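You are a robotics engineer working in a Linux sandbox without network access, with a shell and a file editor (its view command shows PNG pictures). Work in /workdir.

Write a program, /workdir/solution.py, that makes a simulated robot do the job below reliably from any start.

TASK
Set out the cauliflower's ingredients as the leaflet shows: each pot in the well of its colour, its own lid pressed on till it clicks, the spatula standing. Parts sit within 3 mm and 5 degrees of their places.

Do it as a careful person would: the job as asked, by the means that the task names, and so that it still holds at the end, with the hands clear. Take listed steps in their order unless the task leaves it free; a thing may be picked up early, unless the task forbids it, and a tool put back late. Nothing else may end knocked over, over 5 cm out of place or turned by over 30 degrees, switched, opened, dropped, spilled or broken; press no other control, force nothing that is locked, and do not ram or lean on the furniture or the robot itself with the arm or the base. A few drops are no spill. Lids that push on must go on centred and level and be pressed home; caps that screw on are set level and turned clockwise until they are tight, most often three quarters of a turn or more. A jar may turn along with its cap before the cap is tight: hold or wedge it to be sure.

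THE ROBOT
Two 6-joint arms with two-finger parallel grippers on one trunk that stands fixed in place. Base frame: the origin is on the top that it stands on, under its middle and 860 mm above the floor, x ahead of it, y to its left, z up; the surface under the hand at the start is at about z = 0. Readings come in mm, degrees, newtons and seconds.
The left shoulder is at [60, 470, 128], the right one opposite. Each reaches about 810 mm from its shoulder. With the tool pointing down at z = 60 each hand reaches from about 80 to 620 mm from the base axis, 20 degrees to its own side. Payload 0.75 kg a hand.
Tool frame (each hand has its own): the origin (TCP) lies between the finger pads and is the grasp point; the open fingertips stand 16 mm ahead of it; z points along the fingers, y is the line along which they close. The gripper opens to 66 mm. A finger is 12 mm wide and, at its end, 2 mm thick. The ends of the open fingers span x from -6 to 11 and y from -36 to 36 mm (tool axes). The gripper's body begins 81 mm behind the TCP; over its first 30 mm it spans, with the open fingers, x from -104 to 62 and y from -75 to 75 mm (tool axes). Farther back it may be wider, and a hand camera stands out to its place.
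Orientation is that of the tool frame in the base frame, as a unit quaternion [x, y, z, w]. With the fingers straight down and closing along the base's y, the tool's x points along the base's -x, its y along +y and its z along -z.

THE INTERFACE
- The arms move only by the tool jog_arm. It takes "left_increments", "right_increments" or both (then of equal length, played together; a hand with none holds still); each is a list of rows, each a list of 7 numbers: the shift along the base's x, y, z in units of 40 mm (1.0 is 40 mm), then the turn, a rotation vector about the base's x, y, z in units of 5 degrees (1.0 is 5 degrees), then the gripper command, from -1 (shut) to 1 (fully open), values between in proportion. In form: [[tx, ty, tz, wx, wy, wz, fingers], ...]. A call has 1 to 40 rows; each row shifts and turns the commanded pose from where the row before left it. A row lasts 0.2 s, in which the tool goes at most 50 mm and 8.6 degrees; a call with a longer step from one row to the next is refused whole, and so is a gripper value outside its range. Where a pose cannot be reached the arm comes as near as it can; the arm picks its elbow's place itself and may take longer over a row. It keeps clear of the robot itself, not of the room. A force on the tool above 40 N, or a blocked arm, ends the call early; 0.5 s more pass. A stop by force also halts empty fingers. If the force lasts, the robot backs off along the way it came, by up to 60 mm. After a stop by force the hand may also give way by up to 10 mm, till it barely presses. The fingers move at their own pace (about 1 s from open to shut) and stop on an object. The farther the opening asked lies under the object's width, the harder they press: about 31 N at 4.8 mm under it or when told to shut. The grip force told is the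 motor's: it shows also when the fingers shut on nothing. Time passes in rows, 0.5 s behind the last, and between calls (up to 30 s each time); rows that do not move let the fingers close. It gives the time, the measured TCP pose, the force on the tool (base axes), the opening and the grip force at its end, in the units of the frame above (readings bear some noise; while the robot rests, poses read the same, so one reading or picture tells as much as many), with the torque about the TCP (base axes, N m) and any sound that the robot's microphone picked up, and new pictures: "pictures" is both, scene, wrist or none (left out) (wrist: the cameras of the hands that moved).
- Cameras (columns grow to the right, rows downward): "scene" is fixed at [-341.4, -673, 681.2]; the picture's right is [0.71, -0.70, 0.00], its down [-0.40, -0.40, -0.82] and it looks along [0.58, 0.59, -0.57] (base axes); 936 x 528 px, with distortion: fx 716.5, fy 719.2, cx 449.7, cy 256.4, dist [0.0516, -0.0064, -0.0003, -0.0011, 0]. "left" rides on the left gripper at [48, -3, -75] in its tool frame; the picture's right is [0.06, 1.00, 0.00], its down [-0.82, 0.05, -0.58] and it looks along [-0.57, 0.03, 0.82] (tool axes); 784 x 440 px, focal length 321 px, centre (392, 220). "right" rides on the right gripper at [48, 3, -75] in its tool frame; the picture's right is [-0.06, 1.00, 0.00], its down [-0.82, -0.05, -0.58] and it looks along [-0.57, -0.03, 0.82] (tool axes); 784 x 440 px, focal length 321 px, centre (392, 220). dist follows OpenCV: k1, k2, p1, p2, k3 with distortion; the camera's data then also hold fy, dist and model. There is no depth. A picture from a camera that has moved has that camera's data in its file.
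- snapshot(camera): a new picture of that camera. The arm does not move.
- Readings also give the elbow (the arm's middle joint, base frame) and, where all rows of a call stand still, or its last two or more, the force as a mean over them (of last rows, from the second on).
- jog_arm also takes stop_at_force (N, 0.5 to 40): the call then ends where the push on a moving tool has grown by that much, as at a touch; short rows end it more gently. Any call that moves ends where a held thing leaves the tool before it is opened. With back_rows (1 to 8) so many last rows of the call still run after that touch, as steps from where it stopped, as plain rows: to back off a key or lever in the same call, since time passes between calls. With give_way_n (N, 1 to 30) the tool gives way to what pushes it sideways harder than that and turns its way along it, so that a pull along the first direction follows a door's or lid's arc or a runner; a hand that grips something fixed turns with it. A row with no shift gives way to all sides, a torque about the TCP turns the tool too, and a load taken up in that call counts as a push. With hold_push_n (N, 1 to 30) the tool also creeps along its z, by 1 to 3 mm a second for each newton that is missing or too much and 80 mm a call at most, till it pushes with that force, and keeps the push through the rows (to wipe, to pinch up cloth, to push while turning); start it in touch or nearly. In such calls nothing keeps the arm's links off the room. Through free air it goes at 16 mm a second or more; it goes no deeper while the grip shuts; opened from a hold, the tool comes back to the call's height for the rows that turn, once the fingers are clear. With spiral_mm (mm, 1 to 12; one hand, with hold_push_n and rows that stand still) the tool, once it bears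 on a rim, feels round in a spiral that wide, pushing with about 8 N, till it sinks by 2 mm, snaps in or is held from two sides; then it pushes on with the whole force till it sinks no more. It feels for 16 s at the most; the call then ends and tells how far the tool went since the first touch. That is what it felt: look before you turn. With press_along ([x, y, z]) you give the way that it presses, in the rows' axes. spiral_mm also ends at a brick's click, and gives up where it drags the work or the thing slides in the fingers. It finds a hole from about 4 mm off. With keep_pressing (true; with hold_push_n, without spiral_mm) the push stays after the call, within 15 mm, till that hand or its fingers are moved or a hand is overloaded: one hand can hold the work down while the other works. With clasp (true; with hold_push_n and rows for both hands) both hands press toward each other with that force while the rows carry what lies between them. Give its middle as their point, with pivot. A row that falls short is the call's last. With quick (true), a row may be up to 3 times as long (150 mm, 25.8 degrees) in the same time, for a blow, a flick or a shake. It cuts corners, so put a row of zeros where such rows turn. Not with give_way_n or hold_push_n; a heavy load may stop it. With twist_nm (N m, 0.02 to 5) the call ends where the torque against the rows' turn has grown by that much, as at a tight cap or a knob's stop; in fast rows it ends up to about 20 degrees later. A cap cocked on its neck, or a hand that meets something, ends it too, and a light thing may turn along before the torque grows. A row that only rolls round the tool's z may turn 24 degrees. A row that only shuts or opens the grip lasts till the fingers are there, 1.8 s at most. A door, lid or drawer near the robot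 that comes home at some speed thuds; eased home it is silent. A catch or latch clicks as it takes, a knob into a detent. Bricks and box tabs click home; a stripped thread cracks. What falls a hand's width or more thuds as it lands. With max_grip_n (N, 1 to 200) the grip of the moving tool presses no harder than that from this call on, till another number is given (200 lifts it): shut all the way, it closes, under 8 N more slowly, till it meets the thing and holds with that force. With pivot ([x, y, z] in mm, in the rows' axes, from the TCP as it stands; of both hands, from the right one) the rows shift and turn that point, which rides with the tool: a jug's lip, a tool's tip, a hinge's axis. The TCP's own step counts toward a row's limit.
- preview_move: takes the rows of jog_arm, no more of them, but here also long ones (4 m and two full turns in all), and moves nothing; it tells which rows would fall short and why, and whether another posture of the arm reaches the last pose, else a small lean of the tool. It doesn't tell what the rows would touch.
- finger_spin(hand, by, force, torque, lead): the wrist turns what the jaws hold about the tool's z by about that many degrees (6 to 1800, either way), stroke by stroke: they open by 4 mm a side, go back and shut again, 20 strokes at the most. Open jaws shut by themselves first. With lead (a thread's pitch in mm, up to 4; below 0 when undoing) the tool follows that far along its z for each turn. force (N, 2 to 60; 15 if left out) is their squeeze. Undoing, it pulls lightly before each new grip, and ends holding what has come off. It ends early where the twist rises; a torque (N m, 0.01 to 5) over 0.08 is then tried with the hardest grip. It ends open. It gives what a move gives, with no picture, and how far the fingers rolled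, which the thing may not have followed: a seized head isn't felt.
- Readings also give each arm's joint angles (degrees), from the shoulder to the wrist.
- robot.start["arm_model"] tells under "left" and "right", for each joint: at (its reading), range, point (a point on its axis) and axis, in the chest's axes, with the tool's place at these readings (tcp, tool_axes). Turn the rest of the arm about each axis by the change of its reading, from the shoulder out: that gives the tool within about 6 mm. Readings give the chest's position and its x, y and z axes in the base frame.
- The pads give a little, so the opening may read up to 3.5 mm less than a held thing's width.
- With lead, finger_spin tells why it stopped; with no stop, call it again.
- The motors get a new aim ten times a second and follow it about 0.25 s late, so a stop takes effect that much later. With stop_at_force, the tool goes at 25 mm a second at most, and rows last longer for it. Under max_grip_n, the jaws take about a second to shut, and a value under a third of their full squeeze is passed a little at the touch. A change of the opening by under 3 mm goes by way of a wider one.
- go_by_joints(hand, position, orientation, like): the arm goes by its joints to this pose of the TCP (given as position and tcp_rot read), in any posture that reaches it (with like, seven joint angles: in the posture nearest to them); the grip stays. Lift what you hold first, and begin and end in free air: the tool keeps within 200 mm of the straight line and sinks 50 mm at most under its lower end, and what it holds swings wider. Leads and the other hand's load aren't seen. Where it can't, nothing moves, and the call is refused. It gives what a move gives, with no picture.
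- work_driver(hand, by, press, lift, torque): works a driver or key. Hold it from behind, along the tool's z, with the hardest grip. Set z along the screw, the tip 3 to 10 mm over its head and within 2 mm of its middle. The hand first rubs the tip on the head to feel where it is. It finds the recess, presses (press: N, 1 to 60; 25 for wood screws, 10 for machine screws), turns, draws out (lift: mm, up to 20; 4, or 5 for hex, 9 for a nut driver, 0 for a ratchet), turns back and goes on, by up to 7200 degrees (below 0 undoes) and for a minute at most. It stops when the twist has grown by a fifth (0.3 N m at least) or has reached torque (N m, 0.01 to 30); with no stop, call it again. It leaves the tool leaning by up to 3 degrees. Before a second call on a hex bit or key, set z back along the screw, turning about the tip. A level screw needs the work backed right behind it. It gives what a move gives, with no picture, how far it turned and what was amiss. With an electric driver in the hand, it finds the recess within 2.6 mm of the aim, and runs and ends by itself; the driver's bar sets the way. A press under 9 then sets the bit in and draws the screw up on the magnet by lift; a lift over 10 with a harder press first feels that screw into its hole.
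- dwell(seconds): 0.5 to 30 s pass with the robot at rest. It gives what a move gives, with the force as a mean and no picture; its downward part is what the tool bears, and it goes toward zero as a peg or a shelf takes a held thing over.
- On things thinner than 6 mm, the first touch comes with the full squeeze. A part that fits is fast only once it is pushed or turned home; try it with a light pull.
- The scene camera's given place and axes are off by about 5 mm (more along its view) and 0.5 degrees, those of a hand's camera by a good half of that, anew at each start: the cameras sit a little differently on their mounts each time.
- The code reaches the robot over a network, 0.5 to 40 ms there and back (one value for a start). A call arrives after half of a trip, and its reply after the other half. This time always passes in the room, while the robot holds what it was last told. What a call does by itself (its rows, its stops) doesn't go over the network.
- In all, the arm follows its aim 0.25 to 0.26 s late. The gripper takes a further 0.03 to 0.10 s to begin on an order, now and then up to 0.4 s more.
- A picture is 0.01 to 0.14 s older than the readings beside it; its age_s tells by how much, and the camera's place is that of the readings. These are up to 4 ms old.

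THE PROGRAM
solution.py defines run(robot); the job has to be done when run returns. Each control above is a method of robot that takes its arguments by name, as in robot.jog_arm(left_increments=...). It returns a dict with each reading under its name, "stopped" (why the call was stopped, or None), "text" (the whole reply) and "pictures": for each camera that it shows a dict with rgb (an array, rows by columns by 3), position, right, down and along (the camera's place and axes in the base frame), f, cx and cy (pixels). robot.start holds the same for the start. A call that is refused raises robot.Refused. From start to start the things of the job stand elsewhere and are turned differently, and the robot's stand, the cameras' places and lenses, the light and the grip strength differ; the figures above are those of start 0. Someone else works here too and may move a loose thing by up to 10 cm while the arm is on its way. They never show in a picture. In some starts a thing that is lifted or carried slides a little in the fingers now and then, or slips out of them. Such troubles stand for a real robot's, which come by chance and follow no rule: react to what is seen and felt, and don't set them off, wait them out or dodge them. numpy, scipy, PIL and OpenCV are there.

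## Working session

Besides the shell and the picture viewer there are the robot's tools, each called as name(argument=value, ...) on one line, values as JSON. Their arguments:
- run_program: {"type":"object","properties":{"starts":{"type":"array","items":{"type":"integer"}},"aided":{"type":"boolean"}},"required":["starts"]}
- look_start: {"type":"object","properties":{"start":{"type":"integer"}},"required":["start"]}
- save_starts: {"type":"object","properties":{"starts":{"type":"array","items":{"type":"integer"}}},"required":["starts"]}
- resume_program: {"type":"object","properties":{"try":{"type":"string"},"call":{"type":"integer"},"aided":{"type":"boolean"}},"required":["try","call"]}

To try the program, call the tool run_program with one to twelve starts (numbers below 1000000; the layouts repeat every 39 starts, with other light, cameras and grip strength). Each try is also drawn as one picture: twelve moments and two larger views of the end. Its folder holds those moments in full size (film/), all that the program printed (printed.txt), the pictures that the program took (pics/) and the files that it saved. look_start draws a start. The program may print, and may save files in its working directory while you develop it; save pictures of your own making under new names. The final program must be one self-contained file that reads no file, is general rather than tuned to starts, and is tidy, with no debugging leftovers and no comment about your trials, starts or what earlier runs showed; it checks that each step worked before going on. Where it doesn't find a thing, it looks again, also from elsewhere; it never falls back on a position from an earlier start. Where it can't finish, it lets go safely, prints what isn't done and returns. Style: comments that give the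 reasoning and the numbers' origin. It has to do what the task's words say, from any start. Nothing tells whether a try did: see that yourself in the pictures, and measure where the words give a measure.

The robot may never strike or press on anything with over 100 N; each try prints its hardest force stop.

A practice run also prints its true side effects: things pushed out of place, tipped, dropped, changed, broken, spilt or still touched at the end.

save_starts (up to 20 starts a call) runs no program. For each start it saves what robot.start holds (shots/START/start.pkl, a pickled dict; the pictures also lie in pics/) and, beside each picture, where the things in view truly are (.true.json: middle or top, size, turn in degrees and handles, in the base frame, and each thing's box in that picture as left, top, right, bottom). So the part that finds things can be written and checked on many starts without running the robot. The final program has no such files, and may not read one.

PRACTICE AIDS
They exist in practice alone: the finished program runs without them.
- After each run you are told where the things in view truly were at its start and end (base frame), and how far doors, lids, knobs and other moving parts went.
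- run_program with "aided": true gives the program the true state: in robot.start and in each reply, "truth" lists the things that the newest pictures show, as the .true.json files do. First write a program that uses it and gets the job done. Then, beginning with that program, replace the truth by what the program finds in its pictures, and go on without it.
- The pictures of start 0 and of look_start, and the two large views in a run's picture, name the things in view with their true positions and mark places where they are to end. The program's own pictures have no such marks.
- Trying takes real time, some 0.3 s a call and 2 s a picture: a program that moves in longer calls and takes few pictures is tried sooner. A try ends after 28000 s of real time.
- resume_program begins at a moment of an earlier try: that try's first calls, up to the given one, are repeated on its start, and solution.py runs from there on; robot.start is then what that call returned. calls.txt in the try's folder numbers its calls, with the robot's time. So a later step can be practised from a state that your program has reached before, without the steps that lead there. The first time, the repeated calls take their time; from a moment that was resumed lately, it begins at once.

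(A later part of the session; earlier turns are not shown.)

```bash
cd /workdir && sed -n 188,305p src/60_job.py
```

```text
        """Has an arm look over its side of the table, and adds its views to the list."""
        for pose in self.overviews(arm)[:4]:
            self.travel(arm, pose)
            views.append(self.look(arm))

    def search(self, part):
        """Looks for a part where it was last seen, and then over the whole table."""
        last = part.last_seen.p if part.last_seen else EY * (300 if part.kind == "pot" else -300)
        stands = [(arm, pose) for arm in sorted(self.arms, key=lambda a: length(a.shoulder - last))
                  for pose in sorted(self.overviews(arm), key=lambda p: length(p.p - last))]
        if part.last_seen:
            stands.insert(0, self.viewpoint(last * [1, 1, 0] + 30 * EZ, 0, 270))
        views, best = [], 0
        for arm, stand in stands:
            arm.opening = FULL_OPENING
            self.travel(arm, stand)
            views = views[-2:] + [self.look(arm)]
            merit, pose = detect(self.parts, part.colour, views).get(part, (0, None))
            note("search", part.name, merit, pose and (part.middle(pose), pose.axis))  #dbg
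            if merit > best:
                best, found = merit, (pose, [v for v in views if part.in_sight(v, pose) > 0.7])
            if best > 0.52:     # a fainter likeness is followed up only if nothing better shows
                break
        if not best:
            part.attempts += 2      # all has been looked at, so there is little hope in repeating it
            raise Trouble(f"the {part.name} is not to be found")
        part.pose, part.sightings = found

    def viewpoint(self, point, swing, distance=175, along=EZ):
        """An arm and a clear pose from which its camera sees a point, roughly along an axis."""
        room, points, choices = self.room(), hand_points(FULL_OPENING), []
        for arm, turn, pitch, away in product(self.arms, np.arange(-120, 121, 30) * DEG,
                                              np.array([0, 15, 30, -12, -25]) * DEG, (175, 215, 270)):
            hand = hand_pose(point, arm.bearing(point) + turn, pitch)
            # The point is to lie on the camera's ray that passes just beyond the fingertips.
            eye = hand.R @ unit(np.array([0.42, 0, -0.9]))
            cost = (abs(turn - swing) + 1.5 * abs(pitch) + abs(away - distance) / 100
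                    + length(point - arm.shoulder) / 200 + 0.2 * (arm is not self.working)
                    + 6 * ramp(abs(eye @ along), 0.6, 0.2))
            choices.append((cost, arm, hand + (away * eye - hand.R @ arm.mounts[-1].p)))
        for _, arm, hand in sorted(choices, key=lambda c: c[0]):
            if arm.ease(hand) > 2 * DEG and room.clearance(arm, hand, points) > 8:
                return arm, hand
        raise Trouble("no arm can get a look at that place")

    def look_at(self, *where):
        arm, hand = self.viewpoint(*where)
        arm.opening = FULL_OPENING
        self.travel(arm, hand)
        return self.look(arm)

    def locate(self, part):
        """Brings the part's pose up to date from near, wherever it has got to."""
        doubted = False
        for swing in np.array([0, 60, -60, 30, -30, 0]) * DEG:
            if part.pose is None:
                self.search(part)
            # Only a look at one of its ends tells which way round a toppled pot lies.
            along = part.pose.axis if swing and part.kind == "pot" else EZ
            view = self.look_at(part.pose @ (-part.patch[1] * EZ), swing, 175, along)
            refit = part.fit([view], part.pose, 4, 0.1, 4)
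            stayed = part.merit([view], refit) > 0.45 and length(refit.p - part.pose.p) < 8
            views = part.sightings[-3:] + [view] if stayed else [view]
            merit, pose = detect(self.parts, part.colour, [view], views[:-1]).get(part, (0, None))
            if merit < 0.5 and stayed and part.belief(views, refit) > merit:
                merit, pose = part.belief(views, refit), refit
            note("locate", part.name, merit, len(views), pose and (part.middle(pose), pose.axis), part.paint_shown(view))  #dbg
            if merit < 0.5 and not stayed and not doubted and part.paint_shown(view) > 0.2:
                doubted = True      # its paint is still there, and one view may just be poor
            elif merit < 0.42:
                doubted = False
                part.lose()
            else:
                part.pose, part.sightings = pose, views
                self.keep_track(view, part)
                # A part that does not stand flat is seen from two sides before it is believed.
                if merit > 0.5 and (pose.axis[2] > 0.999 or (swing and len(views) > 1)):
                    return
        if part.pose is None:
            raise Trouble(f"the {part.name} cannot be made out")

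    def keep_track(self, view, near):
        """Notices loose parts about another one that are not, or no longer, where they were."""
        gone = {p.colour for p in self.parts if not p.placed and (
            p.pose is None or p.in_sight(view) > 0.9 and length(p.pose.p - near.pose.p) < 160
            and p.merit([view], p.fit([view], p.pose, 3, 0.05, 3)) < 0.35)}
        self.register([view], gone - {near.colour})


class Job(Station):
    """The handling of the parts."""

    def settle(self, arm, goal, tolerance, tip=np.zeros(3), way=EZ):
        """Brings a point of the tool to its goal in free air, within a tolerance sideways."""
        slant = arm.slant(goal, way)
        for _ in range(3):
            arm.follow(arm.line(arm.pose, goal + slant, 10) + [goal + slant * share for share in (1, 0.5, 0)])
            miss = arm.pose @ tip - goal @ tip
            note("  settle", about_z(-arm.bearing(goal.p)) @ miss)  #dbg
            if length(miss * [1, 1, 0.4]) < tolerance:
                break

    def listen(self, part=None):
        """Whether the lid being fitted is fast. It snaps as it takes and pops if it is wrenched
        loose again, so the last sound counts. A pop at another time puts every lid in doubt."""
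        if self.sounds and part and part.kind == "lid":
            part.snapped = self.sounds[-1] != "pop"
        elif "pop" in self.sounds:
            for lid in self.lids.values():
                lid.snapped = lid.placed = False
        self.sounds.clear()
        return bool(part and part.snapped)

    # ---- taking hold

    def pick(self, grip, pose):
        """Takes hold of the part, which is known to within a few millimetres to have this pose."""
        arm, part, hand = grip.arm, grip.part, grip.hand(pose)
```

```bash
cd /workdir && cat src/50_plan.py
```

```text
# ---------------------------------------------------------------------------------- planning

# What stands about the board, measured in the station frame and kept out of with a margin.
# Boxes: middle, half sizes. Upright cylinders: x, y, radius, top.
FIXED_BOXES = np.array([[0, 0, 0, *BOARD],
                        [115, 635, 0, 150, 140, 76],        # hob
                        [115, 490, 184, 55, 40, 20],        # the pan's handle
                        [-45, -530, 0, 75, 22, 16]], float)     # teaspoon
FIXED_POSTS = np.array([[115, 635, 130, 208], [105, -535, 86, 82], HOLDER])     # pan, bowl, holder
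LEAFLET = (192.0, 220.0, 270.0, 27 * DEG)   # foot, half width, top, lean
FOREARM_RADIUS = 42.0


def box_points(x, y, z, step):
    """Points on the edges and faces of a box given by its three ranges."""
    axes = [np.linspace(low, high, int(np.ceil((high - low) / step)) + 1) for low, high in (x, y, z)]
    grid = np.stack(np.meshgrid(*axes), -1).reshape(-1, 3)
    return grid[np.any((grid == grid.min(0)) | (grid == grid.max(0)), 1)]


def with_margin(points, margin):
    return np.c_[points, np.zeros(len(points)) + margin]


# The hand in the tool frame as points with the room each wants: rail, camera, bracket, wrist.
HAND_BODY = with_margin(np.vstack([
    box_points((-32, 32), (-75, 75), (-111, -75), 22), box_points((38, 56), (-16, 16), (-90, -68), 18),
    box_points((40, 63), (-16, 16), (-111, -82), 30), box_points((-104, -40), (-24, 24), (-160, -104), 30),
    box_points((-34, 34), (-34, 34), (-230, -135), 48)]), 5)
FINGER_POINTS = np.vstack([
    with_margin((1 - s) * FINGER_HULLS[0][:4] + s * FINGER_HULLS[0][[4, 5, 6, 7]], 1.5 + 3 * s)
    for s in np.linspace(0, 1, 12) ** 1.6] + [with_margin(FINGER_HULLS[1], 4)])
FINGERTIP = FINGER_HULLS[0][:4].mean(0) * [1, 0, 1]


def hand_points(opening):
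    finger = FINGER_POINTS + [0, opening / 2, 0, 0]
    return np.vstack([finger, finger * [1, -1, 1, 1], HAND_BODY])


class Room:
    """Everything that an arm has to keep clear of, as things stand now."""

    def __init__(self, calibration, block, parts):
        self.block = block
        pole = [[*calibration.base.p[:2], 52, 90], [*calibration.base.p[:2], 34, 1000]]     # of a camera
        # Each arm's foot and waist, as wide as preview_move has them at the most.
        feet = [[*arm.shoulder[:2], *size] for arm in calibration.arms for size in ((116, 89), (65, 178))]
        self.posts = np.vstack([feet, pole, FIXED_POSTS])
        known = [(p, p.pose or p.last_seen) for p in parts if p.pose or p.last_seen]
        self.middles = np.array([p.middle(pose) for p, pose in known]).reshape(-1, 3)
        self.axes = np.array([pose.axis for _, pose in known]).reshape(-1, 3)
        self.sizes = np.array([(p.radius + 1, p.height / 2) for p, _ in known]).reshape(-1, 2)

    def distances(self, points):
        """How far each point is from each thing; the first four things are the arms' feet."""
        x, y, z = points.T[:, :, None]
        b, c = FIXED_BOXES.T, self.posts.T
        foot, half, top, lean = LEAFLET
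        offset = points[:, None] - self.middles
        along = np.sum(offset * self.axes, 2)
        across = np.sqrt(np.maximum(np.sum(offset ** 2, 2) - along ** 2, 0))
        from_block = abs(self.block.pose.inverse() @ points).T[:, :, None]
        return np.hstack([
            outside(np.hypot(x - c[0], y - c[1]) - c[2], z - c[3]), z,
            outside(abs(x - b[0]) - b[3], abs(y - b[1]) - b[4], abs(z - b[2]) - b[5]),
            # If the block has been shifted, the board may or may not have gone with it.
            outside(*(from_block - np.array([BLOCK, BOARD]).T[:, None])),
            outside((foot - x) * np.cos(lean) + z * np.sin(lean), abs(y) - half, z - top),
            outside(across - self.sizes[:, 0], abs(along) - self.sizes[:, 1])])

    def clearances(self, arm, pose, points):
        """The room that each thing leaves to the forearm and to tool-frame points with margins."""
        body = np.vstack([pose @ points[:, :3], arm.forearm(pose)])
        margins = np.r_[points[:, 3], [FOREARM_RADIUS] * (len(body) - len(points))]
        return np.min(self.distances(body) - margins[:, None], 0)

    def clearance(self, arm, pose, points, slack=0):
        """The least of these, with the arms' feet counted as slimmer by the slack."""
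        spare = self.clearances(arm, pose, points)
        return min(spare[:4].min() + slack, spare[4:].min())

    def route(self, arm, start, end, points, stride):
        """A path up, round the shoulder and down, and how cramped it is (0 to inf): cost, path."""
        ease = min(0, arm.ease(start), arm.ease(end)) - 2 * DEG
        tight = [(pose.p, self.clearances(arm, pose, points)) for pose in (start, end)]

        def cramp(path):
            """The tool trails its command, so it wants 14 mm of room and needs 2; less only from
            things that are as close at an end of the path, and only near that end."""
            total = 0
            for pose in path:
                least, wanted = (
                    np.minimum(room, np.min([c + growth * length(pose.p - p) for p, c in tight], 0))
                    for room, growth in ((2, 0.02), (14, 0.2)))
                lack = np.max((wanted - self.clearances(arm, pose, points)) / (wanted - least + 2))
                if lack > 1 or arm.ease(pose) < ease:
                    return np.inf
                total += max(lack, 0) ** 2
            return total

        def climbs(pose, height):
            """The two best ways from a pose to a height: out of any hole, then at a slant."""
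            rise = max(0, height - (pose @ points[:, :3])[:, 2].min())
            inward, out = unit((arm.shoulder - pose.p) * [1, 1, 0]), pose + min(rise, 28) * EZ
            first = arm.line(pose, out, stride * 0.7) if rise else []
            ways, common = [], cramp(first)
            for pull, aside in ((0, 0), (40, 0), (90, 0), (0, 40), (0, -40), (-40, 0)):
                top = pose + (rise * EZ + pull * inward + aside * cross(EZ, inward))
                if sum(cost < 0.3 for cost, _ in ways) < 2:
                    slope = arm.line(out, top, stride * 0.7) if length(top.p - out.p) > 1 else []
                    ways.append((cramp(slope) + 0.02 * len(ways), [pose] + first + slope))
            return [(cost + 0.2 * common, way) for cost, way in sorted(ways, key=lambda w: w[0])[:2]]

        best = (np.inf, None)
        # The first height passes over any pot or lid, even one that has been moved or dropped;
        # the last is for places at the end of the arm's reach.
        for k, height in enumerate((100, 125, 155, 200, 250, 64)):
            for (a, up), (b, down) in product(climbs(start, height), climbs(end, height)):
                if a + b + 0.05 * k < best[0] and best[0] > 0.6:
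                    over = arm.arc(up[-1], down[-1], stride)
                    # A row of rest at the corners lets the tool catch up instead of cutting them.
                    path = up[1:] + up[-1:] + over + down[::-1]
                    best = min(best, (a + b + 0.05 * k + cramp(over), path), key=lambda t: t[0])
            if best[0] <= 0.6:
                break
        return best


class Grip:
    """A way to hold a part: the fingers close across it, the tool pitched against its axis.

    A positive pitch leans the tool to its camera's side, as an arm that reaches out does.
    """

    def __init__(self, arm, part, pitch):
        self.arm, self.part, self.pitch = arm, part, pitch
        steep, R = abs(pitch) < 30 * DEG, about_y(np.pi + pitch)
        self.width = 2 * part.radius
        # The pads' middle in the tool frame, and how far below the part's top it meets the axis.
        if part.kind == "pot":          # the fingertips stay above the block at the end
            pad, depth = ((3, 0, 8), 10) if steep else ((3, 0, 9), 14)
        elif part.kind == "lid":        # they stay short of the disc's lower face
            pad, depth = ((3.5, 0, 11), 4.5) if abs(pitch) < 100 * DEG else ((3.5, 0, 12.5), 7.5)
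        elif steep:                     # the spatula, by the faces of its blade
            pad, depth, self.width = (3, 0, 6), 12, BLADE[1]
        else:                           # or, when it has fallen, by the handle, however it is rolled
            pad, depth, self.width = (3.5, 0, 13.5), 70, 2 * HANDLE_RADIUS
            R = R @ about_z(-np.arctan2(part.pose.R[2, 1], part.pose.R[2, 0]))
        self.held = Pose(pad + depth * R[:, 2], R)      # the part in the tool frame
        self.opening = min(FULL_OPENING, self.width + (22 if part.kind == "spatula" else 16))

    def hand(self, pose):
        """The tool's pose that has the part at a pose."""
        return pose @ self.held.inverse()

    def loaded(self):
        """The hand's points with those of the part in it."""
        return np.vstack([hand_points(self.width), with_margin(self.held @ self.part.shape, 1)])

    def strain(self, hand):
        """How awkward a tool pose is for the arm; inf if it or the lift from it is out of reach."""
        ease = min(self.arm.ease(hand), self.arm.ease(hand + 25 * EZ))
        if ease < 0 or hand.axis[2] > -0.45:
            return np.inf
        heading = np.arctan2(-hand.R[0, 1], hand.R[1, 1])
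        failed = sum(ramp(length(hand.step_to(other)[3:]), 25 * DEG, 5 * DEG)
                     for other in self.part.tried if length(other.p - hand.p) < 25)
        return (0.25 * wrap(heading - self.arm.bearing(hand.p)) ** 2 + 8 * hand.R[2, 1] ** 2
                + 1.5 * (1 + hand.axis[2]) + 0.8 * ramp(ease, 14 * DEG, 0) ** 2 + 0.5 * failed)

    def best_turn(self, room, pose, count=16):
        """Of the poses that are as good as this one, the handiest with room to spare: cost, pose."""
        points, best = hand_points(self.opening), (np.inf, None)
        poses = [Pose(pose.p, R) for R in self.part.turns(pose, count)]
        for strain, pose in sorted(((self.strain(self.hand(p)), p) for p in poses), key=lambda t: t[0]):
            if strain >= best[0]:
                break
            hand = self.hand(pose)
            spare = room.clearance(self.arm, hand, points, 22)
            away = room.clearance(self.arm, hand + 20 * retreat(hand), points, 22) if spare >= 0 else -1
            cost = strain + 0.6 * ramp(spare, 3, 0) + 0.5 * ramp(away, 14, 0)
            if away >= 0 and cost < best[0] and self.arm.allows(hand):
                best = (cost, pose)
        return best


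class Pinch(Grip):
    """The fingertips on the top 3.5 mm of a lid: beside the board they then stay above it."""

    def __init__(self, arm, part, pitch):
        super().__init__(arm, part, pitch)
        self.held = Pose(FINGERTIP + 3.5 * self.held.axis, self.held.R)

    def best_turn(self, room, pose, count=16):
        cost, turned = super().best_turn(room, pose + 2 * EZ, count)    # the tips may brush the board
        return cost, turned and Pose(pose.p, turned.R)


class Touch(Grip):
    """The shut fingertips on the middle of a part's top."""

    def __init__(self, arm, part, pitch):
        super().__init__(arm, part, pitch)
        self.held, self.opening = Pose(FINGERTIP, self.held.R), 0.0


def retreat(hand):
    """The direction in which open fingers leave a part: backward and up."""
    return unit(0.5 * EZ - hand.axis)


class Planner:
    """Chooses the next carry of a part: to its place, or to a spot from which it can get there."""

    # Pitches at which a part is fitted into its place, stood on a spot, and laid on its side.
    FITTING = np.array([0, 8, 16, 24, -8]) * DEG
    STANDING = np.array([0, 8, 16, 24, -8, -16, -24, 34, -34, 44, -44, 52, -52]) * DEG
    TURNING = np.array([90, -90, 75, -75, 105, -105, 120, -120, 135, -135, 62, -62]) * DEG

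    def __init__(self, arms, room, part):
        self.arms, self.room, self.part = arms, room, part
        self.fits = {}

    def picks(self, pose, pitches, manner=Grip):
        """All grips that can take the part from this pose, best first: cost, grip, turned pose."""
        grips = [manner(arm, self.part, pitch) for arm in self.arms for pitch in pitches
                 if length(pose.p - arm.shoulder) < 760]
        found = [(*grip.best_turn(self.room, pose, 36), grip) for grip in grips]
        return sorted(((cost, grip, start) for cost, start, grip in found if start), key=lambda t: t[0])

    def passable(self, plans):
        """The best of the plans for which the arm also finds a roomy way there and across."""
        for _, (grip, start, end, into_well) in sorted(plans, key=lambda t: t[0])[:5]:
            arm, hand = grip.arm, grip.hand(start)
            above = grip.hand(end + (self.part.entry * into_well + 16) * EZ)
            if all(self.room.route(arm, *way, 34)[0] < 2 + self.part.attempts for way in (
                    (arm.parking, hand + 30 * retreat(hand), hand_points(grip.opening)),
                    (hand, above, grip.loaded()))):
                return grip, start, end, into_well
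        return None

    def direct(self, pose):
        """The best single carry from this pose to the part's place, or None."""
        plans = []
        for cost, grip, start in self.picks(pose, self.FITTING):
            key = (grip.arm, grip.pitch)
            if key not in self.fits:
                self.fits[key] = grip.best_turn(self.room, self.part.home, 24)
            more, end = self.fits[key]
            if end:
                plans.append((cost + more + 1.5 * abs(grip.pitch), (grip, start, end, True)))
        return self.passable(plans)

    def spots(self, radius, towards):
        """Free flat spots, roomy ones near a point first."""
        block = self.room.block
        grid = np.array([(x, y, 0) for x in range(-220, 111, 15) for y in range(-330, 331, 15)], float)
        grid[:, 2] = block.ground(grid)
        free = np.min([np.linalg.norm((grid - block.well(c))[:, :2], axis=1) - r - 2
                       for c, (_, _, r) in WELLS.items()], 0)
        for points, half in ((grid, BOARD), (block.pose.inverse() @ grid, BLOCK)):
            free = np.minimum(free, abs(outside(*(abs(points) - half).T[:2])))
        around = np.min([self.room.distances(grid + (radius + reach) * way + 15 * EZ).min(1) - 15
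                         for way in spokes(EZ, 8) for reach in (0, 16)], 0)
        cost = np.linalg.norm(grid - towards, axis=1) / 200 + ramp(free - radius, 14, 3) - around / 8
        good = np.flatnonzero((free > radius + 3) & (around > -9))
        chosen = []
        for spot in grid[good[np.argsort(cost[good])]]:
            if all(length(spot - other) > 25 for other in chosen):
                chosen.append(spot)
        return chosen

    def standing(self, towards):
        """Poses in which the part can be left upright for a while."""
        part = self.part
        if part.kind == "spatula":      # it stands only in a hole, but there turned any way
            return [Pose(part.home.p, about_z(k * np.pi / 8)) for k in (4, 3, 5, 2, 6, 1, 7, 0)]
        return [part.resting(s, EZ) for s in self.spots(part.radius - 3 * (part.kind == "lid"), towards)]

    def relay(self, picks, poses, leads_on):
        """The first of the poses at which a pick can put the part down to good purpose."""
        for pose in poses if picks else ():
            into_well = self.part.kind == "spatula" and pose.axis[2] > 0.9
            plans = [(cost + more, (grip, start, end, into_well)) for cost, grip, start in picks[:8]
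                     for more, end in [grip.best_turn(self.room, pose)] if end]
            plan = plans and leads_on(pose) and self.passable(plans)
            if plan:
                return plan
        return None

    def options(self):
        """Ways to get on with the part, the most direct first; None for each that won't do."""
        part, pose = self.part, self.part.pose
        yield self.direct(pose)
        stands = self.standing((pose.p + part.home.p) / 2)
        yield self.relay(self.picks(pose, self.STANDING), stands, self.direct)
        if part.height == LID_HEIGHT and pose.axis[2] > 0.9:
            yield self.relay(self.picks(pose, self.STANDING[:7], Pinch), stands, self.direct)
        # Too far from upright for one swing of the hand, or hemmed in: lay it where the hand has room.
        spots = self.spots(max(28, part.height / 2), pose.p)[:30]
        yield self.relay(self.picks(pose, self.TURNING), (part.resting(s, way) for s in spots for way in spokes(EZ, 8)),
                         lambda then: any(cost < 1.6 for cost, _, _ in self.picks(then, self.STANDING[-4:])))
        yield self.relay(self.picks(pose, self.STANDING[:7] + np.pi), (part.resting(s, -EZ) for s in spots),
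                         lambda then: self.picks(then, self.TURNING))

    def plan(self):
        """Gives the grip, the part's poses at both ends, and whether it ends in its well."""
        plan = next(filter(None, self.options()), None)
        if not plan:
            self.part.attempts += 2     # that won't change till other things are out of the way
            raise Trouble(f"no way to take the {self.part.name} from where it is")
        return plan
```

```bash
cd /workdir && cat src/40_parts.py
```

```text
# ------------------------------------------------------------------------------------- parts


def upright(top, axis=EZ):
    """The pose of a round part whose top lies at a point."""
    return Pose(top, turn_onto(EZ, axis) if axis[2] > -0.999 else DOWN)


class Part:
    """Something to be put in place. Its frame lies in the middle of its top, z out of the top."""

    def __init__(self, block, kind, colour, radius, height):
        self.block, self.kind, self.colour, self.name = block, kind, colour, f"{colour} {kind}"
        self.radius, self.height = radius, height
        self.pose, self.last_seen = None, None
        self.placed = False
        self.handled = False    # it has been in a hand, so it may be anywhere, in any posture
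        self.snapped = False    # a lid that has clicked onto its pot
        self.sightings = []     # views that show it where it now is
        self.attempts, self.tried = 0, []   # carries begun, and tool poses of those that failed

    def middle(self, pose=None):
        return (pose or self.pose) @ (-self.height / 2 * EZ)

    def lose(self):
        self.last_seen = self.pose or self.last_seen
        self.pose, self.placed, self.sightings = None, False, []

    def gaps(self, pose):
        """How far each point of the shape is above the surface beneath it."""
        corners = pose @ self.shape
        return corners[:, 2] - self.block.ground(corners)

    def resting(self, middle, axis):
        """The pose with this axis that stands on whatever surface is under its lowest point."""
        pose = self.posed(middle + axis * self.height / 2, axis)
        heights = (pose @ self.shape)[:, 2]
        return pose + -EZ * self.gaps(pose)[heights < heights.min() + 1].min()

    def edges(self, view, pose, reach, held=False):
        """Measures the outline. A held part lies before the fingers, not behind them."""
        points, tangents, outward, crease, glossy = self.outline(view, pose, reach, held)
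        return view.edges(points, tangents, outward, self.colour, reach,
                          view.whole if held else view.clear, crease, glossy)

    def slid(self, view, pose):
        """The pose shifted on its level to where the outline best meets the paint's border."""
        middle = self.middle(pose)
        shift = view.best_shift(*self.outline(view, pose, 0, False)[:3], self.colour, 11 * view.scale(middle))
        return pose + (view.on_level(view.project(middle) + shift, middle[2]) - middle)

    def fit(self, views, pose, shift, turn, reach_mm, held=False):
        """Fits the pose to the views, expecting it to be off by about shift and turn."""
        expected, spread = pose, np.r_[np.ones(3) * shift, np.ones(3) * turn]
        for share in (1, 0.6, 0.3) + (0.2,) * held + (0, 0):
            reaches = [int(max(2, min(share * reach_mm * v.scale(pose.p), 30))) for v in views]
            edges = [self.edges(v, pose, reach, held) for v, reach in zip(views, reaches)]
            pose = pose.nudged(robust_step(edges, pose.p, spread, pose.step_to(expected),
                                           max(reaches))[0])
        return pose

    def fit_held(self, view, held):
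        """Merit and pose of the part in the fingers, from a view placed in the tool frame.

        Between parallel pads it can slide along x and z and turn about y, and little else. It
        rarely does, so the farther a fit strays from what was expected, the better it must be.
        """
        tries = []
        for slide, turn, handicap in ((0.8, 0.015, 0), (2.5, 0.08, 0.04), (6, 0.3, 0.1)):
            for tipped in (0, -turn, turn) if handicap > 0.05 else (0,):
                pose = self.fit([view], held.nudged(np.array([0, 0, 0, 0, tipped, 0])),
                                np.array([slide, 0.5, slide]), np.array([0.02, turn, 0.02]),
                                1 + slide, held=True)
                tries.append((self.merit([view], pose, held=True) - handicap, pose))
        return max(tries, key=lambda t: t[0])

    def merit(self, views, pose, held=False):
        """The share of the part's looks that the views bear out; little if little is in view."""
        found, faces = [], []
        for view in views:
            tolerance = max(1.0, 0.45 * view.scale(pose.p))
            found.append(agreement([self.edges(view, pose, int(2 + tolerance), held)], tolerance))
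            faces.append(self.face_agreement(view, pose))
        found, faces = np.concatenate(found), [f for f in faces if f is not None]
        return found.sum() / max(len(found) + 4, 55) * (0.4 + 0.6 * np.mean(faces or [0.8]))

    def oddness(self, pose):
        """How unlikely (0 to about 0.3) it is that the part has come to rest in this pose."""
        gaps, corners = self.gaps(pose), pose @ self.shape
        if self.handled and np.all(self.block.ground(corners) == BLOCK[2]):
            # A well may hold it at any angle. A lid may lie on a pot, which stands 24 mm proud;
            # but a bare pot with its pale filling also looks a little like a lid.
            is_lid = self.kind == "lid"
            return (0.3 * (gaps.min() < WELL_FLOOR - BLOCK[2] - 4) + 0.1 * (pose.axis[2] < -0.5)
                    + 0.4 * ramp(gaps.min() - 24 * is_lid, 4, 12) + 0.12 * is_lid)
        tilt = np.arccos(min(abs(pose.axis[2]), 1))
        # To lean, it needs an edge under it or beside it.
        wider = corners + 6 * unit((corners - corners.mean(0)) * [1, 1, 0])
        unpropped = 8 * DEG < tilt < 82 * DEG and np.ptp(self.block.ground(wider)) == 0
        return (0.2 * ramp(abs(gaps.min()), 3, 9) + 0.15 * unpropped
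                + (0.03 if self.handled and self.kind == "lid" else 0.15) * (pose.axis[2] < -0.5))

    def mimicry(self, view, pose):
        """How far (0 to 1) the outline merely traces the ring or the painted floor of the well."""
        pixels, well = view.project(self.outline(view, pose, 0, False)[0]), self.block.well(self.colour)
        traced = [abs(np.linalg.norm((view.on_level(pixels, z) - well)[:, :2], axis=1)
                      - WELLS[self.colour][2] - beyond) < 1.3
                  for z, beyond in ((BLOCK[2], RING[1]), (WELL_FLOOR, 0))]
        return ramp(np.any(traced, 0).mean(), 0.25, 0.45)

    def belief(self, views, pose):
        return self.merit(views, pose) - self.oddness(pose) - 0.4 * self.mimicry(views[-1], pose)

    def overlaps(self, pose, other):
        """Whether in this pose the part would be well inside another one."""
        x, y, z = other.pose.inverse() @ self.middle(pose) + other.height / 2 * EZ
        return (outside(np.hypot(x, y) - other.radius, abs(z) - other.height / 2)
                < min(self.radius, self.height / 2) - 5)

    def in_sight(self, view, pose=None):
        """The share of the part that lies in the view's clear area."""
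        return view.shows(view.project((pose or self.pose) @ self.shape)).mean()

    def paint_shown(self, view):
        """The share of the part's silhouette that shows its paint."""
        elsewhere = view.clear.copy()
        view.cover(elsewhere, self.pose @ self.shape, 0)
        pixels = view.paint(self.colour)[view.clear > elsewhere]
        return pixels.sum() / max(len(pixels), 1)

    def miss(self, pose):
        """How far a pose is from the part's place: at its middle, and in angle."""
        return length(self.middle(pose) - self.middle(self.home)), angle(pose.axis, EZ)


class Round(Part):
    """A pot or a lid."""

    def __init__(self, block, kind, colour):
        is_lid = kind == "lid"
        super().__init__(block, kind, colour, WELLS[colour][2] + LID_OVERHANG * is_lid,
                         LID_HEIGHT if is_lid else POT_HEIGHT)
        self.side = LID_DISC if is_lid else POT_HEIGHT      # height of the full-width cylinder
        self.chamfer = 0 if is_lid else POT_CHAMFER
        self.wall = (0.5 * is_lid, self.side - self.chamfer)    # depths between which it is straight
        self.entry = LID_HEIGHT - LID_DISC if is_lid else BLOCK[2] - WELL_FLOOR
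        self.patch = (self.radius, self.height / 2)     # size and depth of its painted part
        rim = spokes(EZ, 20)
        self.shape = np.vstack([rim * self.radius, rim * self.radius - self.side * EZ]
                               + [rim * (self.radius - PLUG_INSET) - self.height * EZ] * is_lid)

    posed = staticmethod(upright)

    def take_in(self, pot):
        """A lid that has snapped on takes its pot along, so the two become one tall part."""
        self.name, self.height, self.entry = f"{pot.name} with its lid", pot.height + LID_DISC, pot.entry
        self.shape = np.vstack([self.shape[:20], pot.shape[20:] - LID_DISC * EZ])

    @property
    def home(self):
        return upright(self.block.well(self.colour, WELL_FLOOR + POT_HEIGHT + LID_DISC * (self.kind == "lid")))

    def turns(self, pose, count):
        """Rotations that are as good as the pose's; those with a level y come first."""
        across = cross(EZ, pose.axis)
        first = unit(across) if length(across) > 0.05 else EY
        first = unit(first - (first @ pose.axis) * pose.axis)
        frame = np.column_stack([cross(first, pose.axis), first, pose.axis])
        return [frame @ about_z(k * 2 * np.pi / count) for k in range(count)]

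    def outline(self, view, pose, reach, held):
        """The silhouette, the rim, and the label's or the filling's border.

        A held part is often over a well or a pot of its own paint: its wall is then sought only
        once its top has settled where it must be.
        """
        axis, r, eye = pose.axis, self.radius, view.pose.p - pose.p
        out = spokes(axis, 64 if held else 40)
        along, facing = cross(axis, out), out @ eye > r
        top_seen, foot_seen = axis @ eye > 0, axis @ eye < -self.side
        with_wall = not (held and top_seen and reach > 3)
        sets = []       # points, tangents, outward, crease, glossy

        def circle(radius, depth, keep, outward, crease, glossy):
            sets.append([np.broadcast_to(a, shape)[keep] for a, shape in zip(
                (radius * out - depth * axis, along, outward, crease, glossy),
                [out.shape] * 3 + [len(out)] * 2)])

        circle(r, self.wall[0], (facing | top_seen) & (with_wall | ~facing),
               out if top_seen else axis, facing & top_seen, facing & (not top_seen))
        # The far edge of a lid's underside is hidden where the plug stands before it.
        plug_seen = self.height == LID_HEIGHT and not top_seen
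        hidden = plug_seen & (out @ eye * (LID_HEIGHT - LID_DISC) < PLUG_INSET * (axis @ eye + LID_DISC))
        if with_wall:
            # Seen from the side, the far edge of the foot's chamfer makes the silhouette.
            beyond = self.chamfer * (abs(out @ eye) > abs(axis @ eye + self.side))[:, None]
            circle(r - beyond, self.wall[1] + beyond, facing | (foot_seen & ~hidden),
                   out if foot_seen else -axis, facing & foot_seen, facing & (not foot_seen))
        if plug_seen:
            circle(r - PLUG_INSET, LID_HEIGHT, facing | foot_seen, out if foot_seen else -axis, 1, 1)
        if top_seen and self.kind == "lid":
            circle(r * LID_LABEL, 0, facing | True, -out, 0, 0)
        elif top_seen:      # beyond the far inner edge lies the inner wall, with no clear border
            circle(r - POT_WALL, 0, out @ eye > r - POT_WALL, -out, 1, 0)
        aside = eye - (eye @ axis) * axis
        if length(aside) > 1.3 * r and with_wall:
            depths = np.arange(3, self.side - 1, 4)[:, None] * axis
            for sign in (-1, 1):
                flank = rotation(sign * np.arccos(r / length(aside)) * axis) @ unit(aside)
                sets.append((r * flank - depths, np.tile(axis, (len(depths), 1)),
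                             np.tile(flank, (len(depths), 1)), np.zeros(len(depths)), np.ones(len(depths))))
        points, tangents, outward, crease, glossy = (np.concatenate(a) for a in zip(*sets))
        return pose.p + points, tangents, outward, crease, glossy

    def face_agreement(self, view, pose):
        """How well the end that faces the camera looks as it should; None if it is edge-on."""
        top_seen = (view.pose.p - self.middle(pose)) @ pose.axis > 0
        centre = pose.p if top_seen else pose.p - self.height * pose.axis
        eye = unit(view.pose.p - centre)
        steep = eye @ pose.axis if top_seen else -eye @ pose.axis
        filling = self.kind == "pot" and top_seen and pose.axis[2] > 0.5
        if filling:     # it shows behind the near rim
            centre = centre + 0.3 * self.radius * (eye - steep * pose.axis)
        radii = [0.3] if filling else [0.6] if self.kind == "lid" else [0.25, 0.5, 0.7]
        pixels = view.project(centre + self.radius * np.vstack([r * spokes(pose.axis, 12) for r in radii]))
        pixels = pixels[view.shows(pixels)]
        if steep < (0.7 if filling else 0.3) or len(pixels) < 6:
            return None
        rgb = view.colours(pixels[None])
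        painted = paint_share(rgb, self.colour).mean()
        if self.kind == "lid":
            return min(1.0, 1.2 * paint_share(rgb, "white").mean()) if top_seen else painted
        if filling:
            return 0.8 if self.colour == "yellow" else 1 - painted      # butter is yellow itself
        # A toppled pot: the brightness of its foot varies by a tenth, that of its mouth by a third.
        brightness = np.log(rgb.max(2) + 1)
        plain = painted * ramp(np.mean(abs(brightness - np.median(brightness))), 0.28, 0.14)
        return 1 - plain if top_seen else plain

    def settled(self, views, pose):
        """The pose made exact if the part evidently stands or lies flat on a surface."""
        axis, middle = pose.axis, self.middle(pose)
        if abs(axis[2]) > np.cos(9 * DEG):
            axis, turn = EZ * np.sign(axis[2]), 1e-4
        elif abs(axis[2]) < np.sin(9 * DEG):
            axis, turn = unit(axis * [1, 1, 0]), np.array([1e-4, 1e-4, 0.1])
        else:
            return pose
        height = self.middle(self.resting(middle, axis))[2]
        if abs(height - middle[2]) > 11:
            return pose
        # A picture tells the direction to a thing better than its distance.
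        flat = self.resting(views[-1].on_level(views[-1].project(middle), height), axis)
        flat = self.fit(views, flat, np.array([3, 3, 0.3]), turn, 2.5)
        return flat if self.belief(views, flat) > self.belief(views, pose) - 0.06 else pose

    def guesses(self, view, pixel):
        """Poses from which to start fitting: upright, leaning, lying and upside down."""
        ring = spokes(EZ, 8)
        standing = [EZ] + [unit(0.7 * way + EZ) for way in ring[::2]]
        lying = list(ring) if self.kind == "pot" or self.handled else []
        for axis in standing + lying + [-axis for axis in standing if self.handled]:
            middle = view.on_level(pixel, 20)
            for _ in range(2):
                middle = view.on_level(pixel, self.middle(self.resting(middle, axis))[2])
            yield self.resting(middle, axis)
        if self.handled and length(view.project(self.middle(self.home)) - pixel) < 30 * view.scale(self.home.p):
            yield self.home
            yield self.home + self.entry * EZ


class Spatula(Part):
    """A rounded blade on a round handle. Its x runs across the blade, its y through it."""

    def __init__(self, block):
        super().__init__(block, "spatula", "pink", BLADE[0] / 2, SPATULA_LENGTH)
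        self.entry, self.patch = BLOCK[2] - WELL_FLOOR, (14, BLADE[2] / 2)
        signs = np.array([(x, y, z) for x in (-1, 1) for y in (-1, 1) for z in (-1, 1)])
        self.core = signs * (BLADE / 2 - BLADE_ROUNDING) - BLADE[2] / 2 * EZ
        self.shape = np.vstack([signs * BLADE / 2 - BLADE[2] / 2 * EZ] + [
            HANDLE_RADIUS * spokes(EZ, 8) - depth * EZ for depth in np.linspace(BLADE[2], self.height, 4)])

    @property
    def home(self):
        """As in the leaflet, the blade stands along the rows."""
        return Pose(self.block.well("pink", WELL_FLOOR + self.height), self.block.pose.R @ about_z(np.pi / 2))

    def posed(self, top, axis):
        across = unit(cross(EZ, axis)) if axis[2] < 0.99 else EY
        return Pose(top, np.column_stack([across, cross(axis, across), axis]))

    def turns(self, pose, count=2):
        return [pose.R, pose.R @ about_z(np.pi)]

    def miss(self, pose):
        return super().miss(pose)[0], min(length(rotvec(R @ self.home.R.T)) for R in self.turns(pose))

    def gaps(self, pose):
        foot = pose @ (-self.height * EZ)
        in_hole = length((foot - self.block.well("pink"))[:2]) < 8
        return super().gaps(pose) + in_hole * self.entry

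    def oddness(self, pose):
        gap, foot = abs(self.gaps(pose).min()), pose @ (-self.height * EZ)
        from_hole = min(length((foot - hole)[:2]) for hole in (HOLDER[:3], self.block.well("pink")))
        unpropped = self.handled and pose.axis[2] > 0.7 and from_hole > 15
        return 0.2 * ramp(gap, 4, 12) + 0.4 * ramp(gap, 12, 30) + 0.1 * unpropped

    def outline(self, view, pose, reach, held):
        """The blade's silhouette."""
        corners, sets = pose @ self.core, []
        hull = corners[cv2.convexHull(view.project(corners).astype(np.float32), returnPoints=False).ravel()]
        for a, b in zip(hull, np.roll(hull, -1, 0)):
            count = max(1, int(length(b - a) / 2))
            out = unit(cross(b - a, a - view.pose.p))
            out = out * np.sign(out @ (a - corners.mean(0)))
            sets += [(a + (k + 0.5) / count * (b - a) + BLADE_ROUNDING * out, unit(b - a), out)
                     for k in range(count)]
        return (*map(np.array, zip(*sets)), 0, 0)

    def handle_edges(self, view, pose, reach, held):
        """Measures the handle where the blade leaves it free."""
        eye = view.pose.p - pose.p
        flank = unit(cross(pose.axis, eye))
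        sets = [(pose.p - depth * pose.axis + HANDLE_RADIUS * side, pose.axis, side)
                for depth in np.arange(BLADE[2] + 4, self.height - self.entry * (not held), 5)
                for side in (flank, -flank)]
        sets += [(pose.p - self.height * pose.axis + HANDLE_RADIUS * out, cross(pose.axis, out), out)
                 for out in spokes(pose.axis, 32) if held and out @ eye > HANDLE_RADIUS]
        mask = view.clear.copy()
        view.cover(mask, pose @ self.shape[:8], 0)
        return view.edges(*map(np.array, zip(*sets)), "wood", reach, mask, glossy=1)

    def edges(self, view, pose, reach, held=False):
        """Measures the blade and, once that has settled, the handle."""
        blade = super().edges(view, pose, reach, held)
        if reach > 8 and not held:
            return blade
        return [np.concatenate(pair) for pair in zip(blade, self.handle_edges(view, pose, reach, held))]

    def face_agreement(self, view, pose):
        pixels = view.project(pose @ np.array([(x, 0, -z) for x in (-8, 0, 8) for z in (8, 20, 32)]))
        pixels = pixels[view.shows(pixels)]
        return paint_share(view.colours(pixels[None]), self.colour).mean() if len(pixels) else None

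    def merit(self, views, pose, held=False):
        """The blade looks the same either way round, so of a lying spatula the handle has to show."""
        merit = super().merit(views, pose, held)
        if pose.axis[2] > 0.7 or held:
            return merit
        handle = np.concatenate([agreement([self.handle_edges(v, pose, 4, held)], 2.0) for v in views])
        return merit * (0.5 + 0.5 * ramp(handle.sum() / (len(handle) + 6), 0.05, 0.2))

    def fit(self, views, pose, shift, turn, reach_mm, held=False):
        """A lying spatula is kept near its level: one view of the small blade tells little of that."""
        if pose.axis[2] < 0.7 and not held and len(views) == 1:
            shift, turn = np.minimum(shift, [4, 4, 0.4]), np.minimum(turn, [0.03, 0.03, 0.3])
        return super().fit(views, pose, shift, turn, reach_mm, held)

    def settled(self, views, pose):
        return self.fit(views, pose, 2, 0.05, 2)

    def guesses(self, view, pixel):
        """Standing in the holder or in the block, turned any way; or lying, flat or on edge."""
        for floor in (BOARD[2], WELL_FLOOR):
            top = view.on_level(pixel, floor + self.height - BLADE[2] / 2) + BLADE[2] / 2 * EZ
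            for turn in np.arange(4) * np.pi / 4:
                yield Pose(top, about_z(turn))
        for axis in list(spokes(EZ, 12)) * self.handled:
            ground = self.block.ground(view.on_level(pixel, 20) - 40 * axis)
            flat = self.posed(view.on_level(pixel, ground + HANDLE_RADIUS) + BLADE[2] / 2 * axis, axis)
            yield flat
            yield Pose(flat.p, flat.R @ about_z(np.pi / 2))


def on_table(point):
    """Whether a point lies where parts can be: short of leaflet and wall, hob and bowl."""
    far = 215 if abs(point[1]) < 200 else 330
    return -330 < point[0] < far and -560 < point[1] < 520


def identify(starts, others, views, view):
    """Which of the parts and poses to start from leads to the best fit: belief, part, pose.

    The other parts may mislead: oil in the teal pot looks green, for one.
    """
    tries = []
    for part, pose in starts:
        pose = part.fit([view], pose, 4, 0.25, 4)
        tries.append((part.merit([view], pose) - 0.5 * part.oddness(pose), part, pose))
    tries.sort(key=lambda t: -t[0])
    judged = []
    for first, part, pose in tries[:5]:
        if first > 0.6 * tries[0][0]:
            seen = [v for v in views if v is not view and part.in_sight(v, pose) > 0.7] + [view]
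            for refit in [pose] + [part.fit(seen, pose, reach, 0.2, reach) for reach in (2.5, 6)]:
                refit = part.settled(seen, refit)
                clash = any(part.overlaps(refit, other) for other in others)
                judged.append((part.belief(seen, refit) - 0.25 * clash, part, refit))
    return max(judged, key=lambda t: t[0], default=(0, None, None))


def patches(own, others, view):
    """Where the view may show a loose part of one colour: promise, pixel, and the lid if it is a label."""
    loose, mask = [p for p in own if not p.placed], view.clear.copy()
    colour, size = loose[0].colour, loose[0].patch[0]
    # A well and a pot in it have the same paint; only what was handled can have got there.
    if not any(p.handled for p in loose):
        view.cover(mask, loose[0].block.ring(colour), 2)
        for part in own:
            if part.placed:
                view.cover(mask, part.pose @ part.shape, 3)
    for pixel, hull in view.blobs(colour, mask):
        points = [view.on_level(pixel, z) for z in ((10, 125) if colour == "pink" else (25, 25))]
        share = np.sqrt(cv2.contourArea(hull) / np.pi) / size / [view.scale(p) for p in points]
        if any(map(on_table, points)) and share[0] > 0.55 and share[1] < 2.2:
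            whole = view.shows(hull[:, 0] + 4 * unit(hull[:, 0] - pixel), mask).mean()
            yield whole ** 4 * min(share[1], 1) ** 2 * np.sqrt(view.scale(points[0])), pixel, None
    for part in others:
        view.cover(mask, part.pose @ part.shape, 0)
    for lid in (p for p in loose if p.kind == "lid"):
        for pixel in view.labels(colour, LID_LABEL * lid.radius):
            point = view.on_level(pixel, 20)
            if on_table(point) and view.shows(pixel[None], mask)[0]:
                yield 0.7 * np.sqrt(view.scale(point)), pixel, lid


def detect(parts, colour, views, earlier=()):
    """Seeks the loose parts of a colour in the views. Gives {part: (merit, pose)}.

    Earlier views help to judge and to fit what is found, but are not searched themselves.
    """
    own = [p for p in parts if p.colour == colour]
    loose, others = [p for p in own if not p.placed], [p for p in parts if p.pose and p not in own]
    candidates = [(view, *patch) for view in views if loose for patch in patches(own, others, view)]
    found = {}
    for view, _, pixel, lid in sorted(candidates, key=lambda c: -c[1])[:12]:
        if any(merit > 0.6 and length(view.project(pose @ (-part.patch[1] * EZ)) - pixel)
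               < part.radius * view.scale(pose.p) for part, (merit, pose) in found.items()):
            continue
        if lid:     # the pixel is the middle of its top
            starts = [(lid, upright(view.on_level(pixel, pose.p[2]), pose.axis))
                      for pose in lid.guesses(view, pixel) if pose.axis[2] > 0.5]
        else:
            starts = [(part, part.slid(view, pose)) for part in loose for pose in part.guesses(view, pixel)]
        merit, part, pose = identify(starts, others, [*earlier, *views], view)
        if merit > max(0.4, found.get(part, (0,))[0]):
            found[part] = (merit, pose)
    if len(found) == 2:
        worse, better = sorted(found, key=lambda p: found[p][0])
        if length(worse.middle(found[worse][1]) - better.middle(found[better][1])) < worse.radius:
            del found[worse]
    return found
```

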